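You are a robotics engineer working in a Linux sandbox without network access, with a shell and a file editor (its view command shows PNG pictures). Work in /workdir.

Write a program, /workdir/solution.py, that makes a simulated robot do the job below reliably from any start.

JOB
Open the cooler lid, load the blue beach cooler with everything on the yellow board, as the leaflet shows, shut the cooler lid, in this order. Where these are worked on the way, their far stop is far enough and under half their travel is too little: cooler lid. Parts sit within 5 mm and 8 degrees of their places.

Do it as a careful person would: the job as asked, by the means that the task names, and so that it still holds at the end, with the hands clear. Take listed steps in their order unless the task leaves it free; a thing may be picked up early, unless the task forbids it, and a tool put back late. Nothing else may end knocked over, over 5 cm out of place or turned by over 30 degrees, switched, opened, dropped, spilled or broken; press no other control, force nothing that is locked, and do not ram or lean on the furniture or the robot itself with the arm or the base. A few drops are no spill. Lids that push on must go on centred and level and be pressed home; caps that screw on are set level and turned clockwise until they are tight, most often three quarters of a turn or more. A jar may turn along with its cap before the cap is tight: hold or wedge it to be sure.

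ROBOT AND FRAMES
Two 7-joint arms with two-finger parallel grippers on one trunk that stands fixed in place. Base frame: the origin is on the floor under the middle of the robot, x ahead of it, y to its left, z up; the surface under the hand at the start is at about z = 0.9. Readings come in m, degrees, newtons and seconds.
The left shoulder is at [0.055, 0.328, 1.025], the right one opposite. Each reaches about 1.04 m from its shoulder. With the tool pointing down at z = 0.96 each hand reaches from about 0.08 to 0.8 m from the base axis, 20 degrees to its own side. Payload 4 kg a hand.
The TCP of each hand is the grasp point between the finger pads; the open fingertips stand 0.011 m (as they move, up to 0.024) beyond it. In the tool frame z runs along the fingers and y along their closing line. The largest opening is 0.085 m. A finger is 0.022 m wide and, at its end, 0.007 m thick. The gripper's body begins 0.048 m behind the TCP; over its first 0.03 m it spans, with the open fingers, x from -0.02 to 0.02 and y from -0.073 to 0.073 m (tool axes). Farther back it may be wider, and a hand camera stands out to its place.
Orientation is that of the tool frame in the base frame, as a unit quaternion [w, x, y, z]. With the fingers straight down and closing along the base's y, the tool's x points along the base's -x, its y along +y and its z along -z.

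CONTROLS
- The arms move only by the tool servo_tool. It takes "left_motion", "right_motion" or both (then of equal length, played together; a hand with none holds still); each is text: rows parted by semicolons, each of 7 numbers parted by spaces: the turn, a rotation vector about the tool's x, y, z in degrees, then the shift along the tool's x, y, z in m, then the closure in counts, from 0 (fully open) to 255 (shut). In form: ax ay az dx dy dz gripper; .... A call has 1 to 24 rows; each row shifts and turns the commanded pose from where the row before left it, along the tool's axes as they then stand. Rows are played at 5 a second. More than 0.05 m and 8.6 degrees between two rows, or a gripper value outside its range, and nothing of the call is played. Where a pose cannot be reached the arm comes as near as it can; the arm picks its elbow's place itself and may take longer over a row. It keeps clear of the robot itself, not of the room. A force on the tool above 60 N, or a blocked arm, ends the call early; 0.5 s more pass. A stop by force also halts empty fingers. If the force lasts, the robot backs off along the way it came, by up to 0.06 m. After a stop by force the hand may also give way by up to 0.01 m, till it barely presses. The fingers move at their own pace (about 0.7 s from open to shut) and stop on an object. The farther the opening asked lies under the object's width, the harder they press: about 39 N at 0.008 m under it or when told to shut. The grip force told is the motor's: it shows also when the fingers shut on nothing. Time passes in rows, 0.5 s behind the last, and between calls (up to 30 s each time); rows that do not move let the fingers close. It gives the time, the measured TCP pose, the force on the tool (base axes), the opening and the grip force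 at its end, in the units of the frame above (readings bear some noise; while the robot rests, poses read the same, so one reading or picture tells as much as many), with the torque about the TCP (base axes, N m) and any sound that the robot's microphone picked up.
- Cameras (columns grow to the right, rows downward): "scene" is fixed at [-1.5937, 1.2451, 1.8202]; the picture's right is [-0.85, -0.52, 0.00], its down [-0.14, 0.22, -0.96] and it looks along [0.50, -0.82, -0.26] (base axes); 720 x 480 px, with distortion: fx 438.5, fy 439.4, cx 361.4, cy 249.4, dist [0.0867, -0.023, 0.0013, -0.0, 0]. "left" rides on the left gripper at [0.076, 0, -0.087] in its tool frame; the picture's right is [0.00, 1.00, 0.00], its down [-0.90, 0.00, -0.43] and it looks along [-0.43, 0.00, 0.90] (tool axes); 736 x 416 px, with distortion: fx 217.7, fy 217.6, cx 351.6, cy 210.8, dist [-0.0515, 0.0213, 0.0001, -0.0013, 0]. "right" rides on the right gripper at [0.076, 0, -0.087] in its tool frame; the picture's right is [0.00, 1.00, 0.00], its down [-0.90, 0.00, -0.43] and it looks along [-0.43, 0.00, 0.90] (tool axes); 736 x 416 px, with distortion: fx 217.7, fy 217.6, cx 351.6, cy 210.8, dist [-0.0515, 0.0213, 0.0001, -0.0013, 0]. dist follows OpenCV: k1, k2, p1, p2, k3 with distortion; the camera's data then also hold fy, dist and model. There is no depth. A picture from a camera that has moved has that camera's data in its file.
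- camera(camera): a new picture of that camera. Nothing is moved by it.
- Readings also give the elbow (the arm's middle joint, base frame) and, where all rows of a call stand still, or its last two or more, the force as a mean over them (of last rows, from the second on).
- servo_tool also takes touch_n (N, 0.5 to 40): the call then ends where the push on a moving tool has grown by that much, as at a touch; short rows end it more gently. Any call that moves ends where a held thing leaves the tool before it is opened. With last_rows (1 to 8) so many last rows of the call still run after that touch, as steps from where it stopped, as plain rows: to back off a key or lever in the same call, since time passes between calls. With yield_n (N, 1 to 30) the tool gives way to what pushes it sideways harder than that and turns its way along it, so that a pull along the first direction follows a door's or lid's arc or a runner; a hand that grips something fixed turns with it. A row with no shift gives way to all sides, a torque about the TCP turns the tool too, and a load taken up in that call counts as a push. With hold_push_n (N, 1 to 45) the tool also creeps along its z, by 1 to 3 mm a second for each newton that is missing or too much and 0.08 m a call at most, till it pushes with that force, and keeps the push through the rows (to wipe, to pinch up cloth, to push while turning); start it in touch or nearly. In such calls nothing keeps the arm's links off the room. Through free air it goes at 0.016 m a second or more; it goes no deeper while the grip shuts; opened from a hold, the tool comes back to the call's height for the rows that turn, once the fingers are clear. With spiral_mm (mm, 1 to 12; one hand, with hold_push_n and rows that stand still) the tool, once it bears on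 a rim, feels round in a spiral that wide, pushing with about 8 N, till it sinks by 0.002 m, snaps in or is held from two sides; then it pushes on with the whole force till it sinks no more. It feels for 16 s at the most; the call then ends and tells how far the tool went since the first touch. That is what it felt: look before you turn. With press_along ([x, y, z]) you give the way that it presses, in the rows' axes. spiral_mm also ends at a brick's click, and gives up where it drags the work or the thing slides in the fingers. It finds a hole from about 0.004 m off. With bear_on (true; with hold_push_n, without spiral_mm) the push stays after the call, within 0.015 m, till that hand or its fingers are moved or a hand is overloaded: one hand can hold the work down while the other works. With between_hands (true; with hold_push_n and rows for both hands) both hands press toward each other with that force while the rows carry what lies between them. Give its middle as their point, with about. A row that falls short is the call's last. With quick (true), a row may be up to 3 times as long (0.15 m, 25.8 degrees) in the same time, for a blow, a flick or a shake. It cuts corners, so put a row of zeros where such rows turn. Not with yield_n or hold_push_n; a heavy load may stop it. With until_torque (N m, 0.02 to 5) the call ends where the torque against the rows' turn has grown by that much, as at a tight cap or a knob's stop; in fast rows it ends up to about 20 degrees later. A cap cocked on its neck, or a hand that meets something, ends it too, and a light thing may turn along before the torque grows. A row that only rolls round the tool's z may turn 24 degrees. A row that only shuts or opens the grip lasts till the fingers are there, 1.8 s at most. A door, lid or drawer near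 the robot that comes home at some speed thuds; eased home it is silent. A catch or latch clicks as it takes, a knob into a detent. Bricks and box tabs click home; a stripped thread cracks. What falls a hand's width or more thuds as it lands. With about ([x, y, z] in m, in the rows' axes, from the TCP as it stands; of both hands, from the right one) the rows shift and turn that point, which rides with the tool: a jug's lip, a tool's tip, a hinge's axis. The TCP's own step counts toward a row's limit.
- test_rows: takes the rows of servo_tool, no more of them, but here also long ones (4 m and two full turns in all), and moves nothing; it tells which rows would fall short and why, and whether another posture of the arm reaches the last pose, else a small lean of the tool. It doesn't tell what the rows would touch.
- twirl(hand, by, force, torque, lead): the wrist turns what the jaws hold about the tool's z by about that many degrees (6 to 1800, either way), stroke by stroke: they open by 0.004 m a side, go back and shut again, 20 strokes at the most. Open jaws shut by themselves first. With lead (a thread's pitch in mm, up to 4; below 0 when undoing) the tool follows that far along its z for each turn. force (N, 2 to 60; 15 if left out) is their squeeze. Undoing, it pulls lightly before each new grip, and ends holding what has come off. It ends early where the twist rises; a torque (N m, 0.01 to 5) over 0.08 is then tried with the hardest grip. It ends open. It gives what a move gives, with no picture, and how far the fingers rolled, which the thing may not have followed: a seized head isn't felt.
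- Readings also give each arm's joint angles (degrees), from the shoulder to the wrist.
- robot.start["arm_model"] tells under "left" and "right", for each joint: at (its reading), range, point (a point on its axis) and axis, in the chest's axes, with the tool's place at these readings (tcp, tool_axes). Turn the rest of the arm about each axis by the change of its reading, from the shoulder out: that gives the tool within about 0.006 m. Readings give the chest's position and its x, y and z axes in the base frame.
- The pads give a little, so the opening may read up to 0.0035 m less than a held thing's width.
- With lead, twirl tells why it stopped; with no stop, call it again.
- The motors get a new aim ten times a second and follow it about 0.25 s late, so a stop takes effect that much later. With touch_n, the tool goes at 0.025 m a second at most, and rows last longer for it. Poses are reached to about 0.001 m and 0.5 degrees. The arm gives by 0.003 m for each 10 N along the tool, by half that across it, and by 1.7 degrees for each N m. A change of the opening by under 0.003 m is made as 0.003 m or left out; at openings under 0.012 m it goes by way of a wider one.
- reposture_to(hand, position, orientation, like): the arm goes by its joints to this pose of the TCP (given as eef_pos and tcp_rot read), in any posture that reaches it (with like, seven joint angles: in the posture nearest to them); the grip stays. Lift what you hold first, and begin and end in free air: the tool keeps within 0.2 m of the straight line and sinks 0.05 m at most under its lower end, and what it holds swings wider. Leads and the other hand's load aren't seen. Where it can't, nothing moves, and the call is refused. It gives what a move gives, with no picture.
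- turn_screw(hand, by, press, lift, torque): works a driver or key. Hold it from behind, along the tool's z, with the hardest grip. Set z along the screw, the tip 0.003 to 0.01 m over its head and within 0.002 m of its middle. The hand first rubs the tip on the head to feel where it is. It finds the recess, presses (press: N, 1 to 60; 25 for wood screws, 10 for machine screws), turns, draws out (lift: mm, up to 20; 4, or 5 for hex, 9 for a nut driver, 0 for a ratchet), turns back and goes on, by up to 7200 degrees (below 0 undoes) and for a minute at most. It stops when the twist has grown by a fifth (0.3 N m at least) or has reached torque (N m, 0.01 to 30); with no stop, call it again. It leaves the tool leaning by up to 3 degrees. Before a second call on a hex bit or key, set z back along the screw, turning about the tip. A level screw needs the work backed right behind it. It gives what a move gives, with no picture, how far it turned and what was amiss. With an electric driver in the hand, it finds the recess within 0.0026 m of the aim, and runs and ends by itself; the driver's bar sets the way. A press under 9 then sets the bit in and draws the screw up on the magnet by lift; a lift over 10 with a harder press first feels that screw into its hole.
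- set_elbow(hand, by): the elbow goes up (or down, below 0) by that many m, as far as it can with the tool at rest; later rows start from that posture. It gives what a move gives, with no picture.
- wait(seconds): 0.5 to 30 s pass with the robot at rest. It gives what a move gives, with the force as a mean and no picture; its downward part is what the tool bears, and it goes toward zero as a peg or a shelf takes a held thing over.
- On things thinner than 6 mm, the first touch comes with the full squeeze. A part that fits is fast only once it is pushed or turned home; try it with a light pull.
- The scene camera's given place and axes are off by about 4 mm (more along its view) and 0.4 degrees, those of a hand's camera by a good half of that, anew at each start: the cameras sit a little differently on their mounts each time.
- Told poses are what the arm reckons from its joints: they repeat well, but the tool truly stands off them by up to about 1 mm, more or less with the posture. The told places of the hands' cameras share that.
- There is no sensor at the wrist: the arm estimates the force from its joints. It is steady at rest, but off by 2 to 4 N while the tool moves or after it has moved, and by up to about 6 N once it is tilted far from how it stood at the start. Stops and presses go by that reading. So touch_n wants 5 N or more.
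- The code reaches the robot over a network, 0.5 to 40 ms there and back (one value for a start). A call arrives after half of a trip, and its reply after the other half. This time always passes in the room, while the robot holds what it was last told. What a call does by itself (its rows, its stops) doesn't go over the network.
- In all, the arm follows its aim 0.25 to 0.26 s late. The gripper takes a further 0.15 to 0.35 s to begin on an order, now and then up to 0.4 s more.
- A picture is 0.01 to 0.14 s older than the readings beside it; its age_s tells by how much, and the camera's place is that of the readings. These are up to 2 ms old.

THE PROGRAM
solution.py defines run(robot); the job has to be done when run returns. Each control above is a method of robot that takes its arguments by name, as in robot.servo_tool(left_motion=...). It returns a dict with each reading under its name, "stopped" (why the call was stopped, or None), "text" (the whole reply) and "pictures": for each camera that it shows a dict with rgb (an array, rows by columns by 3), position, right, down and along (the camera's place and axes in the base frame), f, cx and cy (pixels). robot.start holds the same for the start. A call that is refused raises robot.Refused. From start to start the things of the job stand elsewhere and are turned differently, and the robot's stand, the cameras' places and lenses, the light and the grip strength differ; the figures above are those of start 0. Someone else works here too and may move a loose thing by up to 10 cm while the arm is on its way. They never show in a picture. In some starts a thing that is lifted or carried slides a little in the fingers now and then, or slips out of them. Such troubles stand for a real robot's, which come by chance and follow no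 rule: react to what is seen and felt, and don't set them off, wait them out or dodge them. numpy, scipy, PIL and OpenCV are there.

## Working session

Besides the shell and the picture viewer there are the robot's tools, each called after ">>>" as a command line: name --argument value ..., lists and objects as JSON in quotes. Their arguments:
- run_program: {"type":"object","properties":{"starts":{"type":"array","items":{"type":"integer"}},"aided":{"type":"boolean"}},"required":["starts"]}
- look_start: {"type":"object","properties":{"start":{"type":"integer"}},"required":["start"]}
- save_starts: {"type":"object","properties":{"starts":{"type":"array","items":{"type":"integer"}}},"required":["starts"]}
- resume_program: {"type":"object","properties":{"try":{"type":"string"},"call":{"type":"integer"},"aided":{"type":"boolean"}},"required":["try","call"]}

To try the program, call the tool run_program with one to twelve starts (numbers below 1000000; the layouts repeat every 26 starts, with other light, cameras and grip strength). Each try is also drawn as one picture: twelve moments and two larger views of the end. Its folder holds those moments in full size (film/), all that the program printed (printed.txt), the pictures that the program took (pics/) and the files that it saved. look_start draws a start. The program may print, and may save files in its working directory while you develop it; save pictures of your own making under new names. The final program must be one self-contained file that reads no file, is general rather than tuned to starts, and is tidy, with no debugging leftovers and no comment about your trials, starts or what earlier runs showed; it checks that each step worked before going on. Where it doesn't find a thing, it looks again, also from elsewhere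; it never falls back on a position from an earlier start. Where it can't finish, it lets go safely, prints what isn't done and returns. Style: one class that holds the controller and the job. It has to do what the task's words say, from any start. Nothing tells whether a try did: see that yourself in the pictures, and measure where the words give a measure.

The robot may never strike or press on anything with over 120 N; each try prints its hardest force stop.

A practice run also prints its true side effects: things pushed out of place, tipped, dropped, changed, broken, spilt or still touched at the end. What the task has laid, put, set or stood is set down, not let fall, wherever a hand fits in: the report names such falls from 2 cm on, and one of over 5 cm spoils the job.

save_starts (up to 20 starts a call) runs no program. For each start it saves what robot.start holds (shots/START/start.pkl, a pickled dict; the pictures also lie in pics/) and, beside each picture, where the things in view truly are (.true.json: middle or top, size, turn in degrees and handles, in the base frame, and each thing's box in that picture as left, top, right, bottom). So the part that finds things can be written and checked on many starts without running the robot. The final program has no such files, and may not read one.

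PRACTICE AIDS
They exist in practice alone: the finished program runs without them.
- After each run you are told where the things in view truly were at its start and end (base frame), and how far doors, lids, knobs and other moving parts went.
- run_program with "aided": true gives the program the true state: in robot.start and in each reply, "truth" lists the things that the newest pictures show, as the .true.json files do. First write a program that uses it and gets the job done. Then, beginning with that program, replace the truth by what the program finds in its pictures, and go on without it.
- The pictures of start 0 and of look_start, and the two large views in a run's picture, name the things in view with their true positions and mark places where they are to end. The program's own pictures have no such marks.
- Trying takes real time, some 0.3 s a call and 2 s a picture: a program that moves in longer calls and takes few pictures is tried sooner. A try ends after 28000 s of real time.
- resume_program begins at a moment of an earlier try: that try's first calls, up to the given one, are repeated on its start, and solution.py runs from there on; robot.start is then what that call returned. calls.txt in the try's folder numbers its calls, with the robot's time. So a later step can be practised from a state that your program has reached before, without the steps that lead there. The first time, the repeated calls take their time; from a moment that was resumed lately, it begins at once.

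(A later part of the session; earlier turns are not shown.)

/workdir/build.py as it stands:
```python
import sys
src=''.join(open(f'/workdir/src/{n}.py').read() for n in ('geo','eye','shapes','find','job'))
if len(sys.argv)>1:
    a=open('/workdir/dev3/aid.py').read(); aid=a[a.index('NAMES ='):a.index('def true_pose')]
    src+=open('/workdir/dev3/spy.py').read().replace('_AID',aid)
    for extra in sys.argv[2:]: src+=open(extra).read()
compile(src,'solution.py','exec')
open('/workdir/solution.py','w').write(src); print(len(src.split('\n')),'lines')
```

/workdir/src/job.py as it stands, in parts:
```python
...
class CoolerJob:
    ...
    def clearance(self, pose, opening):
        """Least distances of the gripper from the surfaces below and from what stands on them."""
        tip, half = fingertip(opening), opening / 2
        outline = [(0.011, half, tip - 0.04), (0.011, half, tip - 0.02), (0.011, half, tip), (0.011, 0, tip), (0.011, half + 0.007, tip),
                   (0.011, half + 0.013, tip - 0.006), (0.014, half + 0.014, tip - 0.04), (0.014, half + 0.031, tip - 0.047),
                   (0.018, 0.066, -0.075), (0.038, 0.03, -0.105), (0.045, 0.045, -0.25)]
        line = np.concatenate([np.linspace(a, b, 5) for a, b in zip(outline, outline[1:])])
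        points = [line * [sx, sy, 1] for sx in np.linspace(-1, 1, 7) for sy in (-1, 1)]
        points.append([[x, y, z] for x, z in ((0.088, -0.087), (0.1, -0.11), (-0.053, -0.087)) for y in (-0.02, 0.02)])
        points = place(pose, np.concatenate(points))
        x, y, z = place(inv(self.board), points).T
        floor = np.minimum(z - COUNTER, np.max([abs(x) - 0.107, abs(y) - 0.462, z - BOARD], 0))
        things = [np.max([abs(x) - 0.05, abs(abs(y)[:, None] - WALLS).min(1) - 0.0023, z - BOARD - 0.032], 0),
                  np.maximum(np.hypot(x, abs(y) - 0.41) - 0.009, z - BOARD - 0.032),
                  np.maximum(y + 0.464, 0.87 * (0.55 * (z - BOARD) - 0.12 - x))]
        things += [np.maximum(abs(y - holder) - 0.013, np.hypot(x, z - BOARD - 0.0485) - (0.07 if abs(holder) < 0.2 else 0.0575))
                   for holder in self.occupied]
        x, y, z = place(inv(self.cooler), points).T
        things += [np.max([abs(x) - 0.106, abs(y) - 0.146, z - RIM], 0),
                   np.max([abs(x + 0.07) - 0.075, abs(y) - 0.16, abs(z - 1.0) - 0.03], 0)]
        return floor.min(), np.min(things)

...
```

```bash
cd /workdir && sed -i 's/np.maximum(y + 0.464, 0.87/np.maximum(y + 0.472, 0.87/' src/job.py && python3 dev3/q16.py 060_start144 060_start40 060_start196 060_start66 060_start170 | cut -c1-170
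```

```text
060_start144 [ 0.333  -0.1518] 0.55 [-0.1106 -0.4354  0.9149] [-0.9812  0.1931 -0.0023] [{'name': 'cooler leaflet', 'centre': [0.331, -0.838, 1.033], 'size': [0.42, 0.193
  w 0.032 strain 0.59 clear [0.0015 0.0021] way True True roll -132 z [ 0. -0. -1.] stretch 0.37 [-0.021  0.     0.007]
  w 0.032 strain 0.6 clear [0.0022 0.002 ] way True True roll -112 z [ 0.29  0.15 -0.94] stretch 0.37 [-0.02   0.004  0.012]
  w 0.032 strain 0.6 clear [0.0022 0.002 ] way True True roll 68 z [ 0.29  0.15 -0.94] stretch 0.37 [-0.02   0.004  0.012]
  w 0.032 strain 0.84 clear [0.0025 0.0028] way True True roll -118 z [ 0.26 -0.05 -0.97] stretch 0.33 [-0.02   0.     0.012]
  w 0.032 strain 0.84 clear [0.0025 0.0028] way True True roll 62 z [ 0.26 -0.05 -0.97] stretch 0.33 [-0.02   0.     0.012]
  w 0.032 strain 0.82 clear [0.0015 0.0021] way True True roll -100 z [ 0.5   0.09 -0.86] stretch 0.34 [-0.017  0.004  0.016]
060_start40 [ 0.3357 -0.1505] 0.62 [-0.111  -0.4344  0.9145] [-0.9774  0.2112  0.0016] [{'name': 'cooler leaflet', 'centre': [0.331, -0.838, 1.033], 'size': [0.42, 0.193,
  w 0.032 strain 0.51 clear [0.0011 0.0031] way True True roll -134 z [-0.  0. -1.] stretch 0.37 [-0.021 -0.     0.007]
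  w 0.032 strain 0.49 clear [0.0023 0.0031] way True True roll -114 z [ 0.29  0.15 -0.95] stretch 0.37 [-0.02   0.004  0.012]
  w 0.032 strain 0.49 clear [0.0023 0.0031] way True True roll 66 z [ 0.29  0.15 -0.95] stretch 0.37 [-0.02   0.004  0.012]
  w 0.032 strain 0.72 clear [0.0011 0.0012] way True True roll -126 z [ 0.04  0.2  -0.98] stretch 0.41 [-0.02   0.004  0.007]
  w 0.032 strain 0.75 clear [0.0021 0.0039] way True True roll -120 z [ 0.25 -0.05 -0.97] stretch 0.33 [-0.02  -0.     0.012]
  w 0.032 strain 0.75 clear [0.0021 0.0039] way True True roll 60 z [ 0.25 -0.05 -0.97] stretch 0.33 [-0.02  -0.     0.012]
060_start196 [ 0.3335 -0.1515] 0.8 [-0.112  -0.4338  0.9163] [-0.9807  0.1957 -0.0003] [{'name': 'cooler leaflet', 'centre': [0.331, -0.838, 1.033], 'size': [0.42, 0.193,
  w 0.032 strain 0.43 clear [0.0014 0.0037] way True True roll -133 z [ 0. -0. -1.] stretch 0.37 [-0.019  0.     0.007]
  w 0.032 strain 0.46 clear [0.0027 0.0034] way True True roll -113 z [ 0.29  0.15 -0.94] stretch 0.37 [-0.018  0.004  0.012]
  w 0.032 strain 0.46 clear [0.0027 0.0034] way True True roll 67 z [ 0.29  0.15 -0.94] stretch 0.37 [-0.018  0.004  0.012]
  w 0.032 strain 0.59 clear [0.0014 0.0021] way True True roll -125 z [ 0.04  0.2  -0.98] stretch 0.41 [-0.019  0.004  0.007]
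  w 0.032 strain 0.72 clear [0.0014 0.0042] way True True roll -118 z [ 0.25 -0.05 -0.97] stretch 0.33 [-0.017  0.     0.011]
  w 0.032 strain 0.72 clear [0.0014 0.0042] way True True roll 62 z [ 0.25 -0.05 -0.97] stretch 0.33 [-0.017  0.     0.011]
060_start66 [ 0.3341 -0.1501] 0.67 [-0.1113 -0.4355  0.9146] [-0.9772  0.2125  0.0012] [{'name': 'cooler leaflet', 'centre': [0.331, -0.838, 1.033], 'size': [0.42, 0.193,
  w 0.032 strain 0.58 clear [0.0013 0.0022] way True True roll -134 z [-0.  0. -1.] stretch 0.37 [-0.021 -0.     0.007]
  w 0.032 strain 0.57 clear [0.0015 0.0023] way True True roll -114 z [ 0.29  0.14 -0.95] stretch 0.37 [-0.018  0.004  0.012]
  w 0.032 strain 0.57 clear [0.0015 0.0023] way True True roll 66 z [ 0.29  0.14 -0.95] stretch 0.37 [-0.018  0.004  0.012]
  w 0.032 strain 0.85 clear [0.0023 0.0028] way True True roll -120 z [ 0.25 -0.05 -0.97] stretch 0.33 [-0.02  -0.     0.012]
  w 0.032 strain 0.85 clear [0.0023 0.0028] way True True roll 60 z [ 0.25 -0.05 -0.97] stretch 0.33 [-0.02  -0.     0.012]
  w 0.032 strain 0.86 clear [0.0013 0.0022] way True True roll -101 z [ 0.5   0.09 -0.86] stretch 0.33 [-0.017  0.004  0.016]
060_start170 [ 0.3342 -0.1497] 0.54 [-0.11   -0.4325  0.9152] [-0.9903  0.1392 -0.0006] [{'name': 'cooler leaflet', 'centre': [0.331, -0.838, 1.033], 'size': [0.42, 0.193
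  w 0.032 strain 0.35 clear [0.0019 0.0045] way True True roll -130 z [ 0. -0. -1.] stretch 0.37 [-0.021 -0.     0.007]
  w 0.032 strain 0.35 clear [0.0019 0.0045] way True True roll 50 z [ 0. -0. -1.] stretch 0.37 [-0.021 -0.     0.007]
  w 0.032 strain 0.51 clear [0.0014 0.0029] way True True roll -110 z [ 0.28  0.17 -0.94] stretch 0.37 [-0.02   0.004  0.012]
  w 0.032 strain 0.51 clear [0.0014 0.0029] way True True roll 70 z [ 0.28  0.17 -0.94] stretch 0.37 [-0.02   0.004  0.012]
  w 0.032 strain 0.59 clear [0.0018 0.0054] way True True roll -115 z [ 0.26 -0.03 -0.97] stretch 0.33 [-0.019 -0.     0.012]
  w 0.032 strain 0.59 clear [0.0018 0.0054] way True True roll 65 z [ 0.26 -0.03 -0.97] stretch 0.33 [-0.019 -0.     0.012]
```

```bash
cd /workdir && python3 build.py spy
```

```text
1563 lines
```

>>> run_program --starts '[144,170,248,274,156,164,167,163,161,174,176,175]' --aided true

```text
start 144: the program ran to its end; ended at 563 s after 321 calls; force stops 0; side effects: none; picture: runs/061_start144/film.png
truly, at the start (base frame, m): cooler lid middle [0.603, -0.205, 1.078], turned to -0.0 degrees (shut 0.0, open 108.0); cooler insert middle [0.333, -0.151, 0.973], turned -89.0 degrees; warming stone middle [0.332, 0.029, 0.965], turned -89.0 degrees; warming stone middle [0.335, -0.331, 0.965], turned -89.0 degrees; yellow tortilla pack middle [0.336, -0.406, 0.965], turned -89.0 degrees; blue tortilla pack middle [0.33, 0.184, 0.965], turned -89.0 degrees; red tortilla pack middle [0.337, -0.486, 0.965], turned -89.0 degrees; green tortilla pack middle [0.331, 0.104, 0.965], turned -89.0 degrees; dial thermometer middle [0.243, -0.59, 0.916], turned -101.0 degrees; table marker middle [0.417, 0.161, 0.918], turned 7.0 degrees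; cooler handle middle [0.507, -0.205, 1.0], turned to 112.0 degrees (shut 112.0, open 0.0); dial middle [0.54, 0.34, 0.948], turned to 0.0 degrees (shut 0.0, open 355.0); kitchen timer middle [0.54, 0.34, 0.917], turned -100.0 degrees; yellow parts board middle [0.333, -0.151, 0.922], turned -89.0 degrees; beach cooler middle [0.605, -0.205, 0.982], turned -90.0 degrees; press lever middle [0.659, -0.459, 0.939], turned to 183.0 degrees (shut 0.0, open 183.0)
truly, at the end (base frame, m): cooler lid middle [0.603, -0.207, 1.078], turned to -0.0 degrees (shut 0.0, open 108.0); table marker middle [0.554, -0.209, 1.009], turned 92.0 degrees
truly, parts that move: cooler lid turns from 0 (shut) to 108 (open) degrees: -0 at the start, -0 to 108 on the way, -0 at the end; cooler handle turns from 112 (shut) to 0 (open) degrees: 112 at the start, 112 to 112 on the way, 112 at the end; dial turns from 0 (shut) to 355 (open) degrees: 0 at the start, 0 to 0 on the way, 0 at the end; press lever turns from 0 (shut) to 183 (open) degrees: 183 at the start, 183 to 183 on the way, 183 at the end; middle drawer slides from 0 (shut) to 380 (open) mm: 0 at the start, 0 to 0 on the way, 0 at the end; left drawer slides from 0 (shut) to 380 (open) mm: 0 at the start, 0 to 0 on the way, 0 at the end; right drawer slides from 0 (shut) to 380 (open) mm: 0 at the start, 0 to 0 on the way, 0 at the end; kitchen scale tare button slides from 0 (shut) to 2 (open) mm: -0 at the start, -0 to -0 on the way, -0 at the end
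The cooler is loaded and shut.
563

start 170: the program ran to its end; ended at 555 s after 320 calls; force stops 0; side effects: none; picture: runs/061_start170/film.png
truly, at the start (base frame, m): cooler lid middle [0.603, -0.205, 1.078], turned to -0.0 degrees (shut 0.0, open 108.0); cooler insert middle [0.333, -0.151, 0.973], turned -89.0 degrees; warming stone middle [0.332, 0.029, 0.965], turned -89.0 degrees; warming stone middle [0.335, -0.331, 0.965], turned -89.0 degrees; yellow tortilla pack middle [0.336, -0.406, 0.965], turned -89.0 degrees; blue tortilla pack middle [0.33, 0.184, 0.965], turned -89.0 degrees; red tortilla pack middle [0.337, -0.486, 0.965], turned -89.0 degrees; green tortilla pack middle [0.331, 0.104, 0.965], turned -89.0 degrees; dial thermometer middle [0.243, -0.59, 0.916], turned -101.0 degrees; table marker middle [0.417, 0.161, 0.918], turned 7.0 degrees; cooler handle middle [0.507, -0.205, 1.0], turned to 112.0 degrees (shut 112.0, open 0.0); dial middle [0.54, 0.34, 0.948], turned to 0.0 degrees (shut 0.0, open 355.0); kitchen timer middle [0.54, 0.34, 0.917], turned -100.0 degrees; yellow parts board middle [0.333, -0.151, 0.922], turned -89.0 degrees; beach cooler middle [0.605, -0.205, 0.982], turned -90.0 degrees; press lever middle [0.659, -0.459, 0.939], turned to 183.0 degrees (shut 0.0, open 183.0)
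truly, at the end (base frame, m): cooler lid middle [0.601, -0.203, 1.078], turned to -0.0 degrees (shut 0.0, open 108.0); table marker middle [0.553, -0.2, 1.009], turned 92.0 degrees
truly, parts that move: cooler lid turns from 0 (shut) to 108 (open) degrees: -0 at the start, -0 to 108 on the way, -0 at the end; cooler handle turns from 112 (shut) to 0 (open) degrees: 112 at the start, 112 to 112 on the way, 112 at the end; dial turns from 0 (shut) to 355 (open) degrees: 0 at the start, 0 to 0 on the way, 0 at the end; press lever turns from 0 (shut) to 183 (open) degrees: 183 at the start, 183 to 183 on the way, 183 at the end; middle drawer slides from 0 (shut) to 380 (open) mm: 0 at the start, 0 to 0 on the way, 0 at the end; left drawer slides from 0 (shut) to 380 (open) mm: 0 at the start, 0 to 0 on the way, 0 at the end; right drawer slides from 0 (shut) to 380 (open) mm: 0 at the start, 0 to 0 on the way, 0 at the end; kitchen scale tare button slides from 0 (shut) to 2 (open) mm: -0 at the start, -0 to -0 on the way, -0 at the end
The cooler is loaded and shut.
555

start 248: the program ran to its end; ended at 519 s after 299 calls; force stops 0; side effects: none; picture: runs/061_start248/film.png
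truly, at the start (base frame, m): cooler lid middle [0.603, -0.205, 1.078], turned to -0.0 degrees (shut 0.0, open 108.0); cooler insert middle [0.333, -0.151, 0.973], turned -89.0 degrees; warming stone middle [0.332, 0.029, 0.965], turned -89.0 degrees; warming stone middle [0.335, -0.331, 0.965], turned -89.0 degrees; yellow tortilla pack middle [0.336, -0.406, 0.965], turned -89.0 degrees; blue tortilla pack middle [0.33, 0.184, 0.965], turned -89.0 degrees; red tortilla pack middle [0.337, -0.486, 0.965], turned -89.0 degrees; green tortilla pack middle [0.331, 0.104, 0.965], turned -89.0 degrees; dial thermometer middle [0.243, -0.59, 0.916], turned -101.0 degrees; table marker middle [0.417, 0.161, 0.918], turned 7.0 degrees; cooler handle middle [0.507, -0.205, 1.0], turned to 112.0 degrees (shut 112.0, open 0.0); dial middle [0.54, 0.34, 0.948], turned to 0.0 degrees (shut 0.0, open 355.0); kitchen timer middle [0.54, 0.34, 0.917], turned -100.0 degrees; yellow parts board middle [0.333, -0.151, 0.922], turned -89.0 degrees; beach cooler middle [0.605, -0.205, 0.982], turned -90.0 degrees; press lever middle [0.659, -0.459, 0.939], turned to 183.0 degrees (shut 0.0, open 183.0)
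truly, at the end (base frame, m): cooler lid middle [0.599, -0.206, 1.078], turned to -0.0 degrees (shut 0.0, open 108.0); table marker middle [0.553, -0.207, 1.009], turned 90.0 degrees
truly, parts that move: cooler lid turns from 0 (shut) to 108 (open) degrees: -0 at the start, -0 to 108 on the way, -0 at the end; cooler handle turns from 112 (shut) to 0 (open) degrees: 112 at the start, 112 to 112 on the way, 112 at the end; dial turns from 0 (shut) to 355 (open) degrees: 0 at the start, 0 to 0 on the way, 0 at the end; press lever turns from 0 (shut) to 183 (open) degrees: 183 at the start, 183 to 183 on the way, 183 at the end; middle drawer slides from 0 (shut) to 380 (open) mm: 0 at the start, 0 to 0 on the way, 0 at the end; left drawer slides from 0 (shut) to 380 (open) mm: 0 at the start, 0 to 0 on the way, 0 at the end; right drawer slides from 0 (shut) to 380 (open) mm: 0 at the start, 0 to 0 on the way, 0 at the end; kitchen scale tare button slides from 0 (shut) to 2 (open) mm: -0 at the start, -0 to -0 on the way, -0 at the end
The cooler is loaded and shut.
519

start 274: the program ran to its end; ended at 549 s after 314 calls; force stops 0; side effects: none; picture: runs/061_start274/film.png
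truly, at the start (base frame, m): cooler lid middle [0.603, -0.205, 1.078], turned to -0.0 degrees (shut 0.0, open 108.0); cooler insert middle [0.333, -0.151, 0.973], turned -89.0 degrees; warming stone middle [0.332, 0.029, 0.965], turned -89.0 degrees; warming stone middle [0.335, -0.331, 0.965], turned -89.0 degrees; yellow tortilla pack middle [0.336, -0.406, 0.965], turned -89.0 degrees; blue tortilla pack middle [0.33, 0.184, 0.965], turned -89.0 degrees; red tortilla pack middle [0.337, -0.486, 0.965], turned -89.0 degrees; green tortilla pack middle [0.331, 0.104, 0.965], turned -89.0 degrees; dial thermometer middle [0.243, -0.59, 0.916], turned -101.0 degrees; table marker middle [0.417, 0.161, 0.918], turned 7.0 degrees; cooler handle middle [0.507, -0.205, 1.0], turned to 112.0 degrees (shut 112.0, open 0.0); dial middle [0.54, 0.34, 0.948], turned to 0.0 degrees (shut 0.0, open 355.0); kitchen timer middle [0.54, 0.34, 0.917], turned -100.0 degrees; yellow parts board middle [0.333, -0.151, 0.922], turned -89.0 degrees; beach cooler middle [0.605, -0.205, 0.982], turned -90.0 degrees; press lever middle [0.659, -0.459, 0.939], turned to 183.0 degrees (shut 0.0, open 183.0)
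truly, at the end (base frame, m): cooler lid middle [0.602, -0.205, 1.078], turned to -0.0 degrees (shut 0.0, open 108.0); table marker middle [0.556, -0.206, 1.009], turned 91.0 degrees
truly, parts that move: cooler lid turns from 0 (shut) to 108 (open) degrees: -0 at the start, -0 to 108 on the way, -0 at the end; cooler handle turns from 112 (shut) to 0 (open) degrees: 112 at the start, 112 to 112 on the way, 112 at the end; dial turns from 0 (shut) to 355 (open) degrees: 0 at the start, 0 to 0 on the way, 0 at the end; press lever turns from 0 (shut) to 183 (open) degrees: 183 at the start, 183 to 183 on the way, 183 at the end; middle drawer slides from 0 (shut) to 380 (open) mm: 0 at the start, 0 to 0 on the way, 0 at the end; left drawer slides from 0 (shut) to 380 (open) mm: 0 at the start, 0 to 0 on the way, 0 at the end; right drawer slides from 0 (shut) to 380 (open) mm: 0 at the start, 0 to 0 on the way, 0 at the end; kitchen scale tare button slides from 0 (shut) to 2 (open) mm: -0 at the start, -0 to -0 on the way, -0 at the end
insert: the insert is no longer where it was
   at 74 shot 9 load_insert>pick>see_standing>see_standing
The cooler is loaded and shut.
549

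start 156: the program ran to its end; ended at 542 s after 314 calls; force stops 0; side effects: none; picture: runs/061_start156/film.png
truly, at the start (base frame, m): cooler lid middle [0.603, -0.255, 1.078], turned to -0.0 degrees (shut 0.0, open 108.0); cooler insert middle [0.35, -0.246, 0.973], turned 170.0 degrees; warming stone middle [0.34, -0.01, 0.965], turned -90.0 degrees; warming stone middle [0.34, -0.37, 0.965], turned -90.0 degrees; yellow tortilla pack middle [0.34, -0.445, 0.965], turned -90.0 degrees; blue tortilla pack middle [0.34, 0.145, 0.965], turned -90.0 degrees; red tortilla pack middle [0.34, -0.525, 0.965], turned -90.0 degrees; green tortilla pack middle [0.34, 0.065, 0.965], turned -90.0 degrees; dial thermometer middle [0.258, -0.612, 0.928], turned -63.0 degrees; table marker middle [0.438, 0.163, 0.922], turned 99.0 degrees; cooler handle middle [0.507, -0.255, 1.0], turned to 112.0 degrees (shut 112.0, open 0.0); dial middle [0.54, 0.29, 0.948], turned to 0.0 degrees (shut 0.0, open 355.0); yellow parts board middle [0.34, -0.19, 0.922], turned -90.0 degrees; kitchen timer middle [0.54, 0.29, 0.917], turned -100.0 degrees; beach cooler middle [0.605, -0.255, 0.982], turned -90.0 degrees; middle drawer middle [0.369, -0.368, 0.754], slid to 0.0 (shut 0.0, open 0.38)
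truly, at the end (base frame, m): cooler lid middle [0.599, -0.254, 1.078], turned to -0.0 degrees (shut 0.0, open 108.0); table marker middle [0.554, -0.253, 1.009], turned 89.0 degrees; cooler handle middle [0.503, -0.254, 1.0], turned to 112.0 degrees (shut 112.0, open 0.0)
truly, parts that move: cooler lid turns from 0 (shut) to 108 (open) degrees: -0 at the start, -0 to 108 on the way, -0 at the end; cooler handle turns from 112 (shut) to 0 (open) degrees: 112 at the start, 112 to 112 on the way, 112 at the end; dial turns from 0 (shut) to 355 (open) degrees: 0 at the start, 0 to 0 on the way, 0 at the end; middle drawer slides from 0 (shut) to 380 (open) mm: 0 at the start, 0 to 0 on the way, 0 at the end; press lever turns from 0 (shut) to 183 (open) degrees: 183 at the start, 183 to 183 on the way, 183 at the end; right drawer slides from 0 (shut) to 380 (open) mm: 0 at the start, 0 to 0 on the way, 0 at the end; left drawer slides from 0 (shut) to 380 (open) mm: 0 at the start, 0 to 0 on the way, 0 at the end; kitchen scale tare button slides from 0 (shut) to 2 (open) mm: -0 at the start, -0 to -0 on the way, -0 at the end
The cooler is loaded and shut.
542

start 164: the program ran to its end; ended at 524 s after 297 calls; force stops 0; side effects: none; picture: runs/061_start164/film.png
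truly, at the start (base frame, m): cooler lid middle [0.653, -0.205, 1.078], turned to -0.0 degrees (shut 0.0, open 108.0); cooler insert middle [0.383, -0.144, 0.973], turned -89.0 degrees; warming stone middle [0.379, 0.036, 0.965], turned -89.0 degrees; warming stone middle [0.387, -0.324, 0.965], turned -89.0 degrees; yellow tortilla pack middle [0.389, -0.399, 0.965], turned -89.0 degrees; blue tortilla pack middle [0.376, 0.19, 0.965], turned -89.0 degrees; red tortilla pack middle [0.391, -0.479, 0.965], turned -89.0 degrees; green tortilla pack middle [0.378, 0.11, 0.965], turned -89.0 degrees; dial thermometer middle [0.38, -0.581, 0.928], turned -60.0 degrees; table marker middle [0.463, 0.293, 0.918], turned 14.0 degrees; cooler handle middle [0.557, -0.205, 1.0], turned to 112.0 degrees (shut 112.0, open 0.0); dial middle [0.59, 0.34, 0.948], turned to 0.0 degrees (shut 0.0, open 355.0); yellow parts board middle [0.383, -0.144, 0.922], turned -89.0 degrees; kitchen timer middle [0.59, 0.34, 0.917], turned -100.0 degrees; beach cooler middle [0.655, -0.205, 0.982], turned -90.0 degrees; middle drawer middle [0.419, -0.318, 0.754], slid to 0.0 (shut 0.0, open 0.38)
truly, at the end (base frame, m): cooler lid middle [0.651, -0.21, 1.078], turned to -0.0 degrees (shut 0.0, open 108.0); table marker middle [0.603, -0.213, 1.009], turned 92.0 degrees
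truly, parts that move: cooler lid turns from 0 (shut) to 108 (open) degrees: -0 at the start, -0 to 108 on the way, -0 at the end; cooler handle turns from 112 (shut) to 0 (open) degrees: 112 at the start, 112 to 112 on the way, 112 at the end; dial turns from 0 (shut) to 355 (open) degrees: 0 at the start, 0 to 0 on the way, 0 at the end; middle drawer slides from 0 (shut) to 380 (open) mm: 0 at the start, 0 to 0 on the way, 0 at the end; press lever turns from 0 (shut) to 183 (open) degrees: 183 at the start, 183 to 183 on the way, 183 at the end; left drawer slides from 0 (shut) to 380 (open) mm: 0 at the start, 0 to 0 on the way, 0 at the end; kitchen scale tare button slides from 0 (shut) to 2 (open) mm: -0 at the start, -0 to -0 on the way, -0 at the end; right drawer slides from 0 (shut) to 380 (open) mm: 0 at the start, 0 to 0 on the way, 0 at the end
The cooler is loaded and shut.
524

start 167: the program ran to its end; ended at 614 s after 342 calls; force stops 0; side effects: none; picture: runs/061_start167/film.png
truly, at the start (base frame, m): cooler lid middle [0.603, -0.105, 1.078], turned to -0.0 degrees (shut 0.0, open 108.0); cooler insert middle [0.332, -0.055, 0.973], turned -90.0 degrees; warming stone middle [0.332, 0.125, 0.965], turned -90.0 degrees; warming stone middle [0.332, -0.235, 0.965], turned -90.0 degrees; yellow tortilla pack middle [0.332, -0.31, 0.965], turned -90.0 degrees; blue tortilla pack middle [0.332, 0.28, 0.965], turned -90.0 degrees; red tortilla pack middle [0.332, -0.39, 0.965], turned -90.0 degrees; green tortilla pack middle [0.332, 0.2, 0.965], turned -90.0 degrees; dial thermometer middle [0.414, -0.483, 0.928], turned 2.0 degrees; table marker middle [0.28, 0.378, 0.918], turned 78.0 degrees; dial middle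 [0.54, 0.44, 0.948], turned to 0.0 degrees (shut 0.0, open 355.0); kitchen timer middle [0.54, 0.44, 0.917], turned -100.0 degrees; cooler handle middle [0.507, -0.105, 1.0], turned to 112.0 degrees (shut 112.0, open 0.0); tortilla middle [0.565, 0.2, 0.906], its own corners [[0.618, 0.155, 0.906], [0.61, 0.253, 0.906], [0.511, 0.245, 0.906], [0.52, 0.146, 0.906]], 100% lying open; white plate middle [0.565, 0.2, 0.91], turned -90.0 degrees; press lever middle [0.659, -0.359, 0.939], turned to 183.0 degrees (shut 0.0, open 183.0)
truly, at the end (base frame, m): cooler lid middle [0.602, -0.105, 1.078], turned to -0.0 degrees (shut 0.0, open 108.0); table marker middle [0.555, -0.106, 1.009], turned 89.0 degrees; cooler leaflet middle [0.325, -0.74, 1.033], turned -90.0 degrees; dial middle [0.54, 0.44, 0.948], turned to 0.0 degrees (shut 0.0, open 355.0)
truly, parts that move: cooler lid turns from 0 (shut) to 108 (open) degrees: -0 at the start, -0 to 108 on the way, -0 at the end; dial turns from 0 (shut) to 355 (open) degrees: 0 at the start, 0 to 0 on the way, 0 at the end; cooler handle turns from 112 (shut) to 0 (open) degrees: 112 at the start, 112 to 112 on the way, 112 at the end; press lever turns from 0 (shut) to 183 (open) degrees: 183 at the start, 183 to 183 on the way, 183 at the end; middle drawer slides from 0 (shut) to 380 (open) mm: 0 at the start, 0 to 0 on the way, 0 at the end; left drawer slides from 0 (shut) to 380 (open) mm: 0 at the start, 0 to 0 on the way, 0 at the end; right drawer slides from 0 (shut) to 380 (open) mm: 0 at the start, 0 to 0 on the way, 0 at the end
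79 OFF locate thermometer [-152.  -28.   -5.] -16
82 OFF pin thermometer [-157.  -29.   -0.] 0
yellow pack: the part slipped out of the fingers
   at 208 shot 22 take>play>play
The cooler is loaded and shut.
614

start 163: the program ran to its end; ended at 554 s after 312 calls; force stops 0; side effects: none; picture: runs/061_start163/film.png
truly, at the start (base frame, m): cooler lid middle [0.603, -0.055, 1.078], turned to -0.0 degrees (shut 0.0, open 108.0); cooler insert middle [0.336, -0.012, 0.973], turned -169.0 degrees; warming stone middle [0.332, 0.183, 0.965], turned -90.0 degrees; warming stone middle [0.335, -0.177, 0.965], turned -90.0 degrees; yellow tortilla pack middle [0.335, -0.252, 0.965], turned -90.0 degrees; blue tortilla pack middle [0.331, 0.338, 0.965], turned -90.0 degrees; red tortilla pack middle [0.336, -0.332, 0.965], turned -90.0 degrees; green tortilla pack middle [0.332, 0.258, 0.965], turned -90.0 degrees; dial thermometer middle [0.263, -0.43, 0.928], turned -153.0 degrees; table marker middle [0.234, 0.331, 0.923], turned -58.0 degrees; dial middle [0.54, 0.49, 0.948], turned to 0.0 degrees (shut 0.0, open 355.0); tortilla middle [0.565, 0.25, 0.906], its own corners [[0.618, 0.205, 0.906], [0.61, 0.303, 0.906], [0.511, 0.295, 0.906], [0.52, 0.196, 0.906]], 100% lying open; white plate middle [0.565, 0.25, 0.91], turned -90.0 degrees; kitchen timer middle [0.54, 0.49, 0.917], turned -100.0 degrees; cooler handle middle [0.507, -0.055, 1.0], turned to 112.0 degrees (shut 112.0, open 0.0); press lever middle [0.659, -0.309, 0.939], turned to 183.0 degrees (shut 0.0, open 183.0)
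truly, at the end (base frame, m): cooler lid middle [0.599, -0.054, 1.078], turned to -0.0 degrees (shut 0.0, open 108.0); table marker middle [0.553, -0.052, 1.009], turned 89.0 degrees; cooler leaflet middle [0.325, -0.69, 1.033], turned -90.0 degrees; dial middle [0.54, 0.49, 0.948], turned to 0.0 degrees (shut 0.0, open 355.0)
truly, parts that move: cooler lid turns from 0 (shut) to 108 (open) degrees: -0 at the start, -0 to 108 on the way, -0 at the end; dial turns from 0 (shut) to 355 (open) degrees: 0 at the start, 0 to 0 on the way, 0 at the end; cooler handle turns from 112 (shut) to 0 (open) degrees: 112 at the start, 112 to 112 on the way, 112 at the end; press lever turns from 0 (shut) to 183 (open) degrees: 183 at the start, 183 to 183 on the way, 183 at the end; middle drawer slides from 0 (shut) to 380 (open) mm: 0 at the start, 0 to 0 on the way, 0 at the end; left drawer slides from 0 (shut) to 380 (open) mm: 0 at the start, 0 to 0 on the way, 0 at the end; right drawer slides from 0 (shut) to 380 (open) mm: 0 at the start, 0 to 0 on the way, 0 at the end
The cooler is loaded and shut.
554

start 161: the program ran to its end; ended at 547 s after 310 calls; force stops 0; side effects: none; picture: runs/061_start161/film.png
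truly, at the start (base frame, m): cooler lid middle [0.653, -0.055, 1.078], turned to -0.0 degrees (shut 0.0, open 108.0); cooler insert middle [0.395, -0.018, 0.973], turned 88.0 degrees; warming stone middle [0.383, 0.177, 0.965], turned -90.0 degrees; warming stone middle [0.38, -0.183, 0.965], turned -90.0 degrees; yellow tortilla pack middle [0.38, -0.258, 0.965], turned -90.0 degrees; blue tortilla pack middle [0.384, 0.332, 0.965], turned -90.0 degrees; red tortilla pack middle [0.379, -0.338, 0.965], turned -90.0 degrees; green tortilla pack middle [0.383, 0.252, 0.965], turned -90.0 degrees; dial thermometer middle [0.434, -0.411, 0.928], turned 15.0 degrees; table marker middle [0.318, 0.419, 0.918], turned 135.0 degrees; dial middle [0.59, 0.49, 0.948], turned to 0.0 degrees (shut 0.0, open 355.0); tortilla middle [0.615, 0.25, 0.906], its own corners [[0.668, 0.205, 0.906], [0.66, 0.303, 0.906], [0.561, 0.295, 0.906], [0.57, 0.196, 0.906]], 100% lying open; white plate middle [0.615, 0.25, 0.91], turned -90.0 degrees; kitchen timer middle [0.59, 0.49, 0.917], turned -100.0 degrees; cooler handle middle [0.557, -0.055, 1.0], turned to 112.0 degrees (shut 112.0, open 0.0); left drawer middle [0.419, 0.305, 0.754], slid to 0.0 (shut 0.0, open 0.38)
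truly, at the end (base frame, m): cooler lid middle [0.65, -0.059, 1.078], turned to -0.0 degrees (shut 0.0, open 108.0); table marker middle [0.603, -0.061, 1.009], turned 91.0 degrees; cooler leaflet middle [0.375, -0.69, 1.033], turned -90.0 degrees
truly, parts that move: cooler lid turns from 0 (shut) to 108 (open) degrees: -0 at the start, -0 to 108 on the way, -0 at the end; dial turns from 0 (shut) to 355 (open) degrees: 0 at the start, 0 to 0 on the way, 0 at the end; cooler handle turns from 112 (shut) to 0 (open) degrees: 112 at the start, 112 to 112 on the way, 112 at the end; left drawer slides from 0 (shut) to 380 (open) mm: 0 at the start, 0 to 0 on the way, 0 at the end; press lever turns from 0 (shut) to 183 (open) degrees: 183 at the start, 183 to 183 on the way, 183 at the end; middle drawer slides from 0 (shut) to 380 (open) mm: 0 at the start, 0 to 0 on the way, 0 at the end; right drawer slides from 0 (shut) to 380 (open) mm: 0 at the start, 0 to 0 on the way, 0 at the end
78 OFF locate thermometer [-170.  -31.   -6.] -17
82 OFF pin thermometer [-142.  -61.   -1.] 0
secure the thermometer: the thermometer lay where the right hand could not get at it
   at 82 shot 8 lay_out
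The cooler is loaded and shut.
547

start 174: the program ran to its end; ended at 625 s after 346 calls; force stops 0; side effects: none; picture: runs/061_start174/film.png
truly, at the start (base frame, m): cooler lid middle [0.603, -0.055, 1.078], turned to -0.0 degrees (shut 0.0, open 108.0); cooler insert middle [0.327, 0.009, 0.973], turned -113.0 degrees; warming stone middle [0.34, 0.19, 0.965], turned -90.0 degrees; warming stone middle [0.34, -0.17, 0.965], turned -90.0 degrees; yellow tortilla pack middle [0.34, -0.245, 0.965], turned -90.0 degrees; blue tortilla pack middle [0.34, 0.345, 0.965], turned -90.0 degrees; red tortilla pack middle [0.34, -0.325, 0.965], turned -90.0 degrees; green tortilla pack middle [0.34, 0.265, 0.965], turned -90.0 degrees; dial thermometer middle [0.246, -0.414, 0.928], turned 32.0 degrees; table marker middle [0.367, 0.393, 0.918], turned -79.0 degrees; dial middle [0.54, 0.49, 0.948], turned to 0.0 degrees (shut 0.0, open 355.0); tortilla middle [0.565, 0.25, 0.906], its own corners [[0.618, 0.205, 0.906], [0.61, 0.303, 0.906], [0.511, 0.295, 0.906], [0.52, 0.196, 0.906]], 100% lying open; white plate middle [0.565, 0.25, 0.91], turned -90.0 degrees; kitchen timer middle [0.54, 0.49, 0.917], turned -100.0 degrees; cooler handle middle [0.507, -0.055, 1.0], turned to 112.0 degrees (shut 112.0, open 0.0); press lever middle [0.659, -0.309, 0.939], turned to 183.0 degrees (shut 0.0, open 183.0)
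truly, at the end (base frame, m): cooler lid middle [0.597, -0.057, 1.078], turned to -0.0 degrees (shut 0.0, open 108.0); table marker middle [0.55, -0.057, 1.009], turned 90.0 degrees; cooler leaflet middle [0.325, -0.69, 1.033], turned -90.0 degrees; dial middle [0.54, 0.49, 0.948], turned to 0.0 degrees (shut 0.0, open 355.0)
truly, parts that move: cooler lid turns from 0 (shut) to 108 (open) degrees: -0 at the start, -0 to 108 on the way, -0 at the end; dial turns from 0 (shut) to 355 (open) degrees: 0 at the start, 0 to 0 on the way, 0 at the end; cooler handle turns from 112 (shut) to 0 (open) degrees: 112 at the start, 112 to 112 on the way, 112 at the end; press lever turns from 0 (shut) to 183 (open) degrees: 183 at the start, 183 to 183 on the way, 183 at the end; middle drawer slides from 0 (shut) to 380 (open) mm: 0 at the start, 0 to 0 on the way, 0 at the end; left drawer slides from 0 (shut) to 380 (open) mm: 0 at the start, 0 to 0 on the way, 0 at the end; right drawer slides from 0 (shut) to 380 (open) mm: 0 at the start, 0 to 0 on the way, 0 at the end; kitchen scale tare button slides from 0 (shut) to 2 (open) mm: -0 at the start, -0 to -0 on the way, -0 at the end
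right stone: the part slipped out of the fingers
   at 176 shot 18 load_stone>play>play
352 OFF held red pack [ 1. -1. -4.] -2
The cooler is loaded and shut.
625

start 176: the program ran to its end; ended at 524 s after 299 calls; force stops 0; side effects: none; picture: runs/061_start176/film.png
truly, at the start (base frame, m): cooler lid middle [0.703, -0.255, 1.078], turned to -0.0 degrees (shut 0.0, open 108.0); cooler insert middle [0.428, -0.187, 0.973], turned -90.0 degrees; warming stone middle [0.429, -0.007, 0.965], turned -90.0 degrees; warming stone middle [0.427, -0.367, 0.965], turned -90.0 degrees; yellow tortilla pack middle [0.426, -0.442, 0.965], turned -90.0 degrees; blue tortilla pack middle [0.431, 0.148, 0.965], turned -90.0 degrees; red tortilla pack middle [0.425, -0.522, 0.965], turned -90.0 degrees; green tortilla pack middle [0.43, 0.068, 0.965], turned -90.0 degrees; dial thermometer middle [0.463, -0.622, 0.928], turned 95.0 degrees; table marker middle [0.515, 0.136, 0.918], turned -139.0 degrees; yellow parts board middle [0.428, -0.187, 0.922], turned -90.0 degrees; cooler handle middle [0.607, -0.255, 1.0], turned to 112.0 degrees (shut 112.0, open 0.0); dial middle [0.64, 0.29, 0.948], turned to 0.0 degrees (shut 0.0, open 355.0); kitchen timer middle [0.64, 0.29, 0.917], turned -100.0 degrees; beach cooler middle [0.705, -0.255, 0.982], turned -90.0 degrees; middle drawer middle [0.469, -0.368, 0.754], slid to 0.0 (shut 0.0, open 0.38)
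truly, at the end (base frame, m): cooler lid middle [0.699, -0.256, 1.078], turned to -0.0 degrees (shut 0.0, open 108.0); table marker middle [0.653, -0.256, 1.009], turned 90.0 degrees
truly, parts that move: cooler lid turns from 0 (shut) to 108 (open) degrees: -0 at the start, -0 to 108 on the way, -0 at the end; cooler handle turns from 112 (shut) to 0 (open) degrees: 112 at the start, 112 to 112 on the way, 112 at the end; dial turns from 0 (shut) to 355 (open) degrees: 0 at the start, 0 to 0 on the way, 0 at the end; middle drawer slides from 0 (shut) to 380 (open) mm: 0 at the start, 0 to 0 on the way, 0 at the end; press lever turns from 0 (shut) to 183 (open) degrees: 183 at the start, 183 to 183 on the way, 183 at the end; left drawer slides from 0 (shut) to 380 (open) mm: 0 at the start, 0 to 0 on the way, 0 at the end; right drawer slides from 0 (shut) to 380 (open) mm: 0 at the start, 0 to 0 on the way, 0 at the end; kitchen scale tare button slides from 0 (shut) to 2 (open) mm: -0 at the start, -0 to -0 on the way, -0 at the end
The cooler is loaded and shut.
524

start 175: the program ran to its end; ended at 501 s after 297 calls; force stops 0; side effects: none; picture: runs/061_start175/film.png
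truly, at the start (base frame, m): cooler lid middle [0.603, -0.205, 1.078], turned to -0.0 degrees (shut 0.0, open 108.0); cooler insert middle [0.348, -0.164, 0.973], turned 170.0 degrees; warming stone middle [0.351, 0.064, 0.965], turned -89.0 degrees; warming stone middle [0.357, -0.296, 0.965], turned -89.0 degrees; yellow tortilla pack middle [0.359, -0.371, 0.965], turned -89.0 degrees; blue tortilla pack middle [0.349, 0.219, 0.965], turned -89.0 degrees; red tortilla pack middle [0.36, -0.451, 0.965], turned -89.0 degrees; green tortilla pack middle [0.35, 0.139, 0.965], turned -89.0 degrees; dial thermometer middle [0.402, -0.546, 0.928], turned 116.0 degrees; table marker middle [0.444, 0.184, 0.918], turned -59.0 degrees; cooler handle middle [0.507, -0.205, 1.0], turned to 112.0 degrees (shut 112.0, open 0.0); dial middle [0.54, 0.34, 0.948], turned to 0.0 degrees (shut 0.0, open 355.0); kitchen timer middle [0.54, 0.34, 0.917], turned -100.0 degrees; beach cooler middle [0.605, -0.205, 0.982], turned -90.0 degrees; yellow parts board middle [0.354, -0.116, 0.922], turned -89.0 degrees; press lever middle [0.659, -0.459, 0.939], turned to 183.0 degrees (shut 0.0, open 183.0)
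truly, at the end (base frame, m): cooler lid middle [0.601, -0.208, 1.078], turned to -0.0 degrees (shut 0.0, open 108.0); table marker middle [0.555, -0.208, 1.009], turned 93.0 degrees; cooler leaflet middle [0.317, -0.823, 1.033], turned -89.0 degrees
truly, parts that move: cooler lid turns from 0 (shut) to 108 (open) degrees: -0 at the start, -0 to 108 on the way, -0 at the end; cooler handle turns from 112 (shut) to 0 (open) degrees: 112 at the start, 112 to 112 on the way, 112 at the end; dial turns from 0 (shut) to 355 (open) degrees: 0 at the start, 0 to 0 on the way, 0 at the end; press lever turns from 0 (shut) to 183 (open) degrees: 183 at the start, 183 to 183 on the way, 183 at the end; middle drawer slides from 0 (shut) to 380 (open) mm: 0 at the start, 0 to 0 on the way, 0 at the end; left drawer slides from 0 (shut) to 380 (open) mm: 0 at the start, 0 to 0 on the way, 0 at the end; right drawer slides from 0 (shut) to 380 (open) mm: 0 at the start, 0 to 0 on the way, 0 at the end; kitchen scale tare button slides from 0 (shut) to 2 (open) mm: -0 at the start, -0 to -0 on the way, -0 at the end
The cooler is loaded and shut.
501
```

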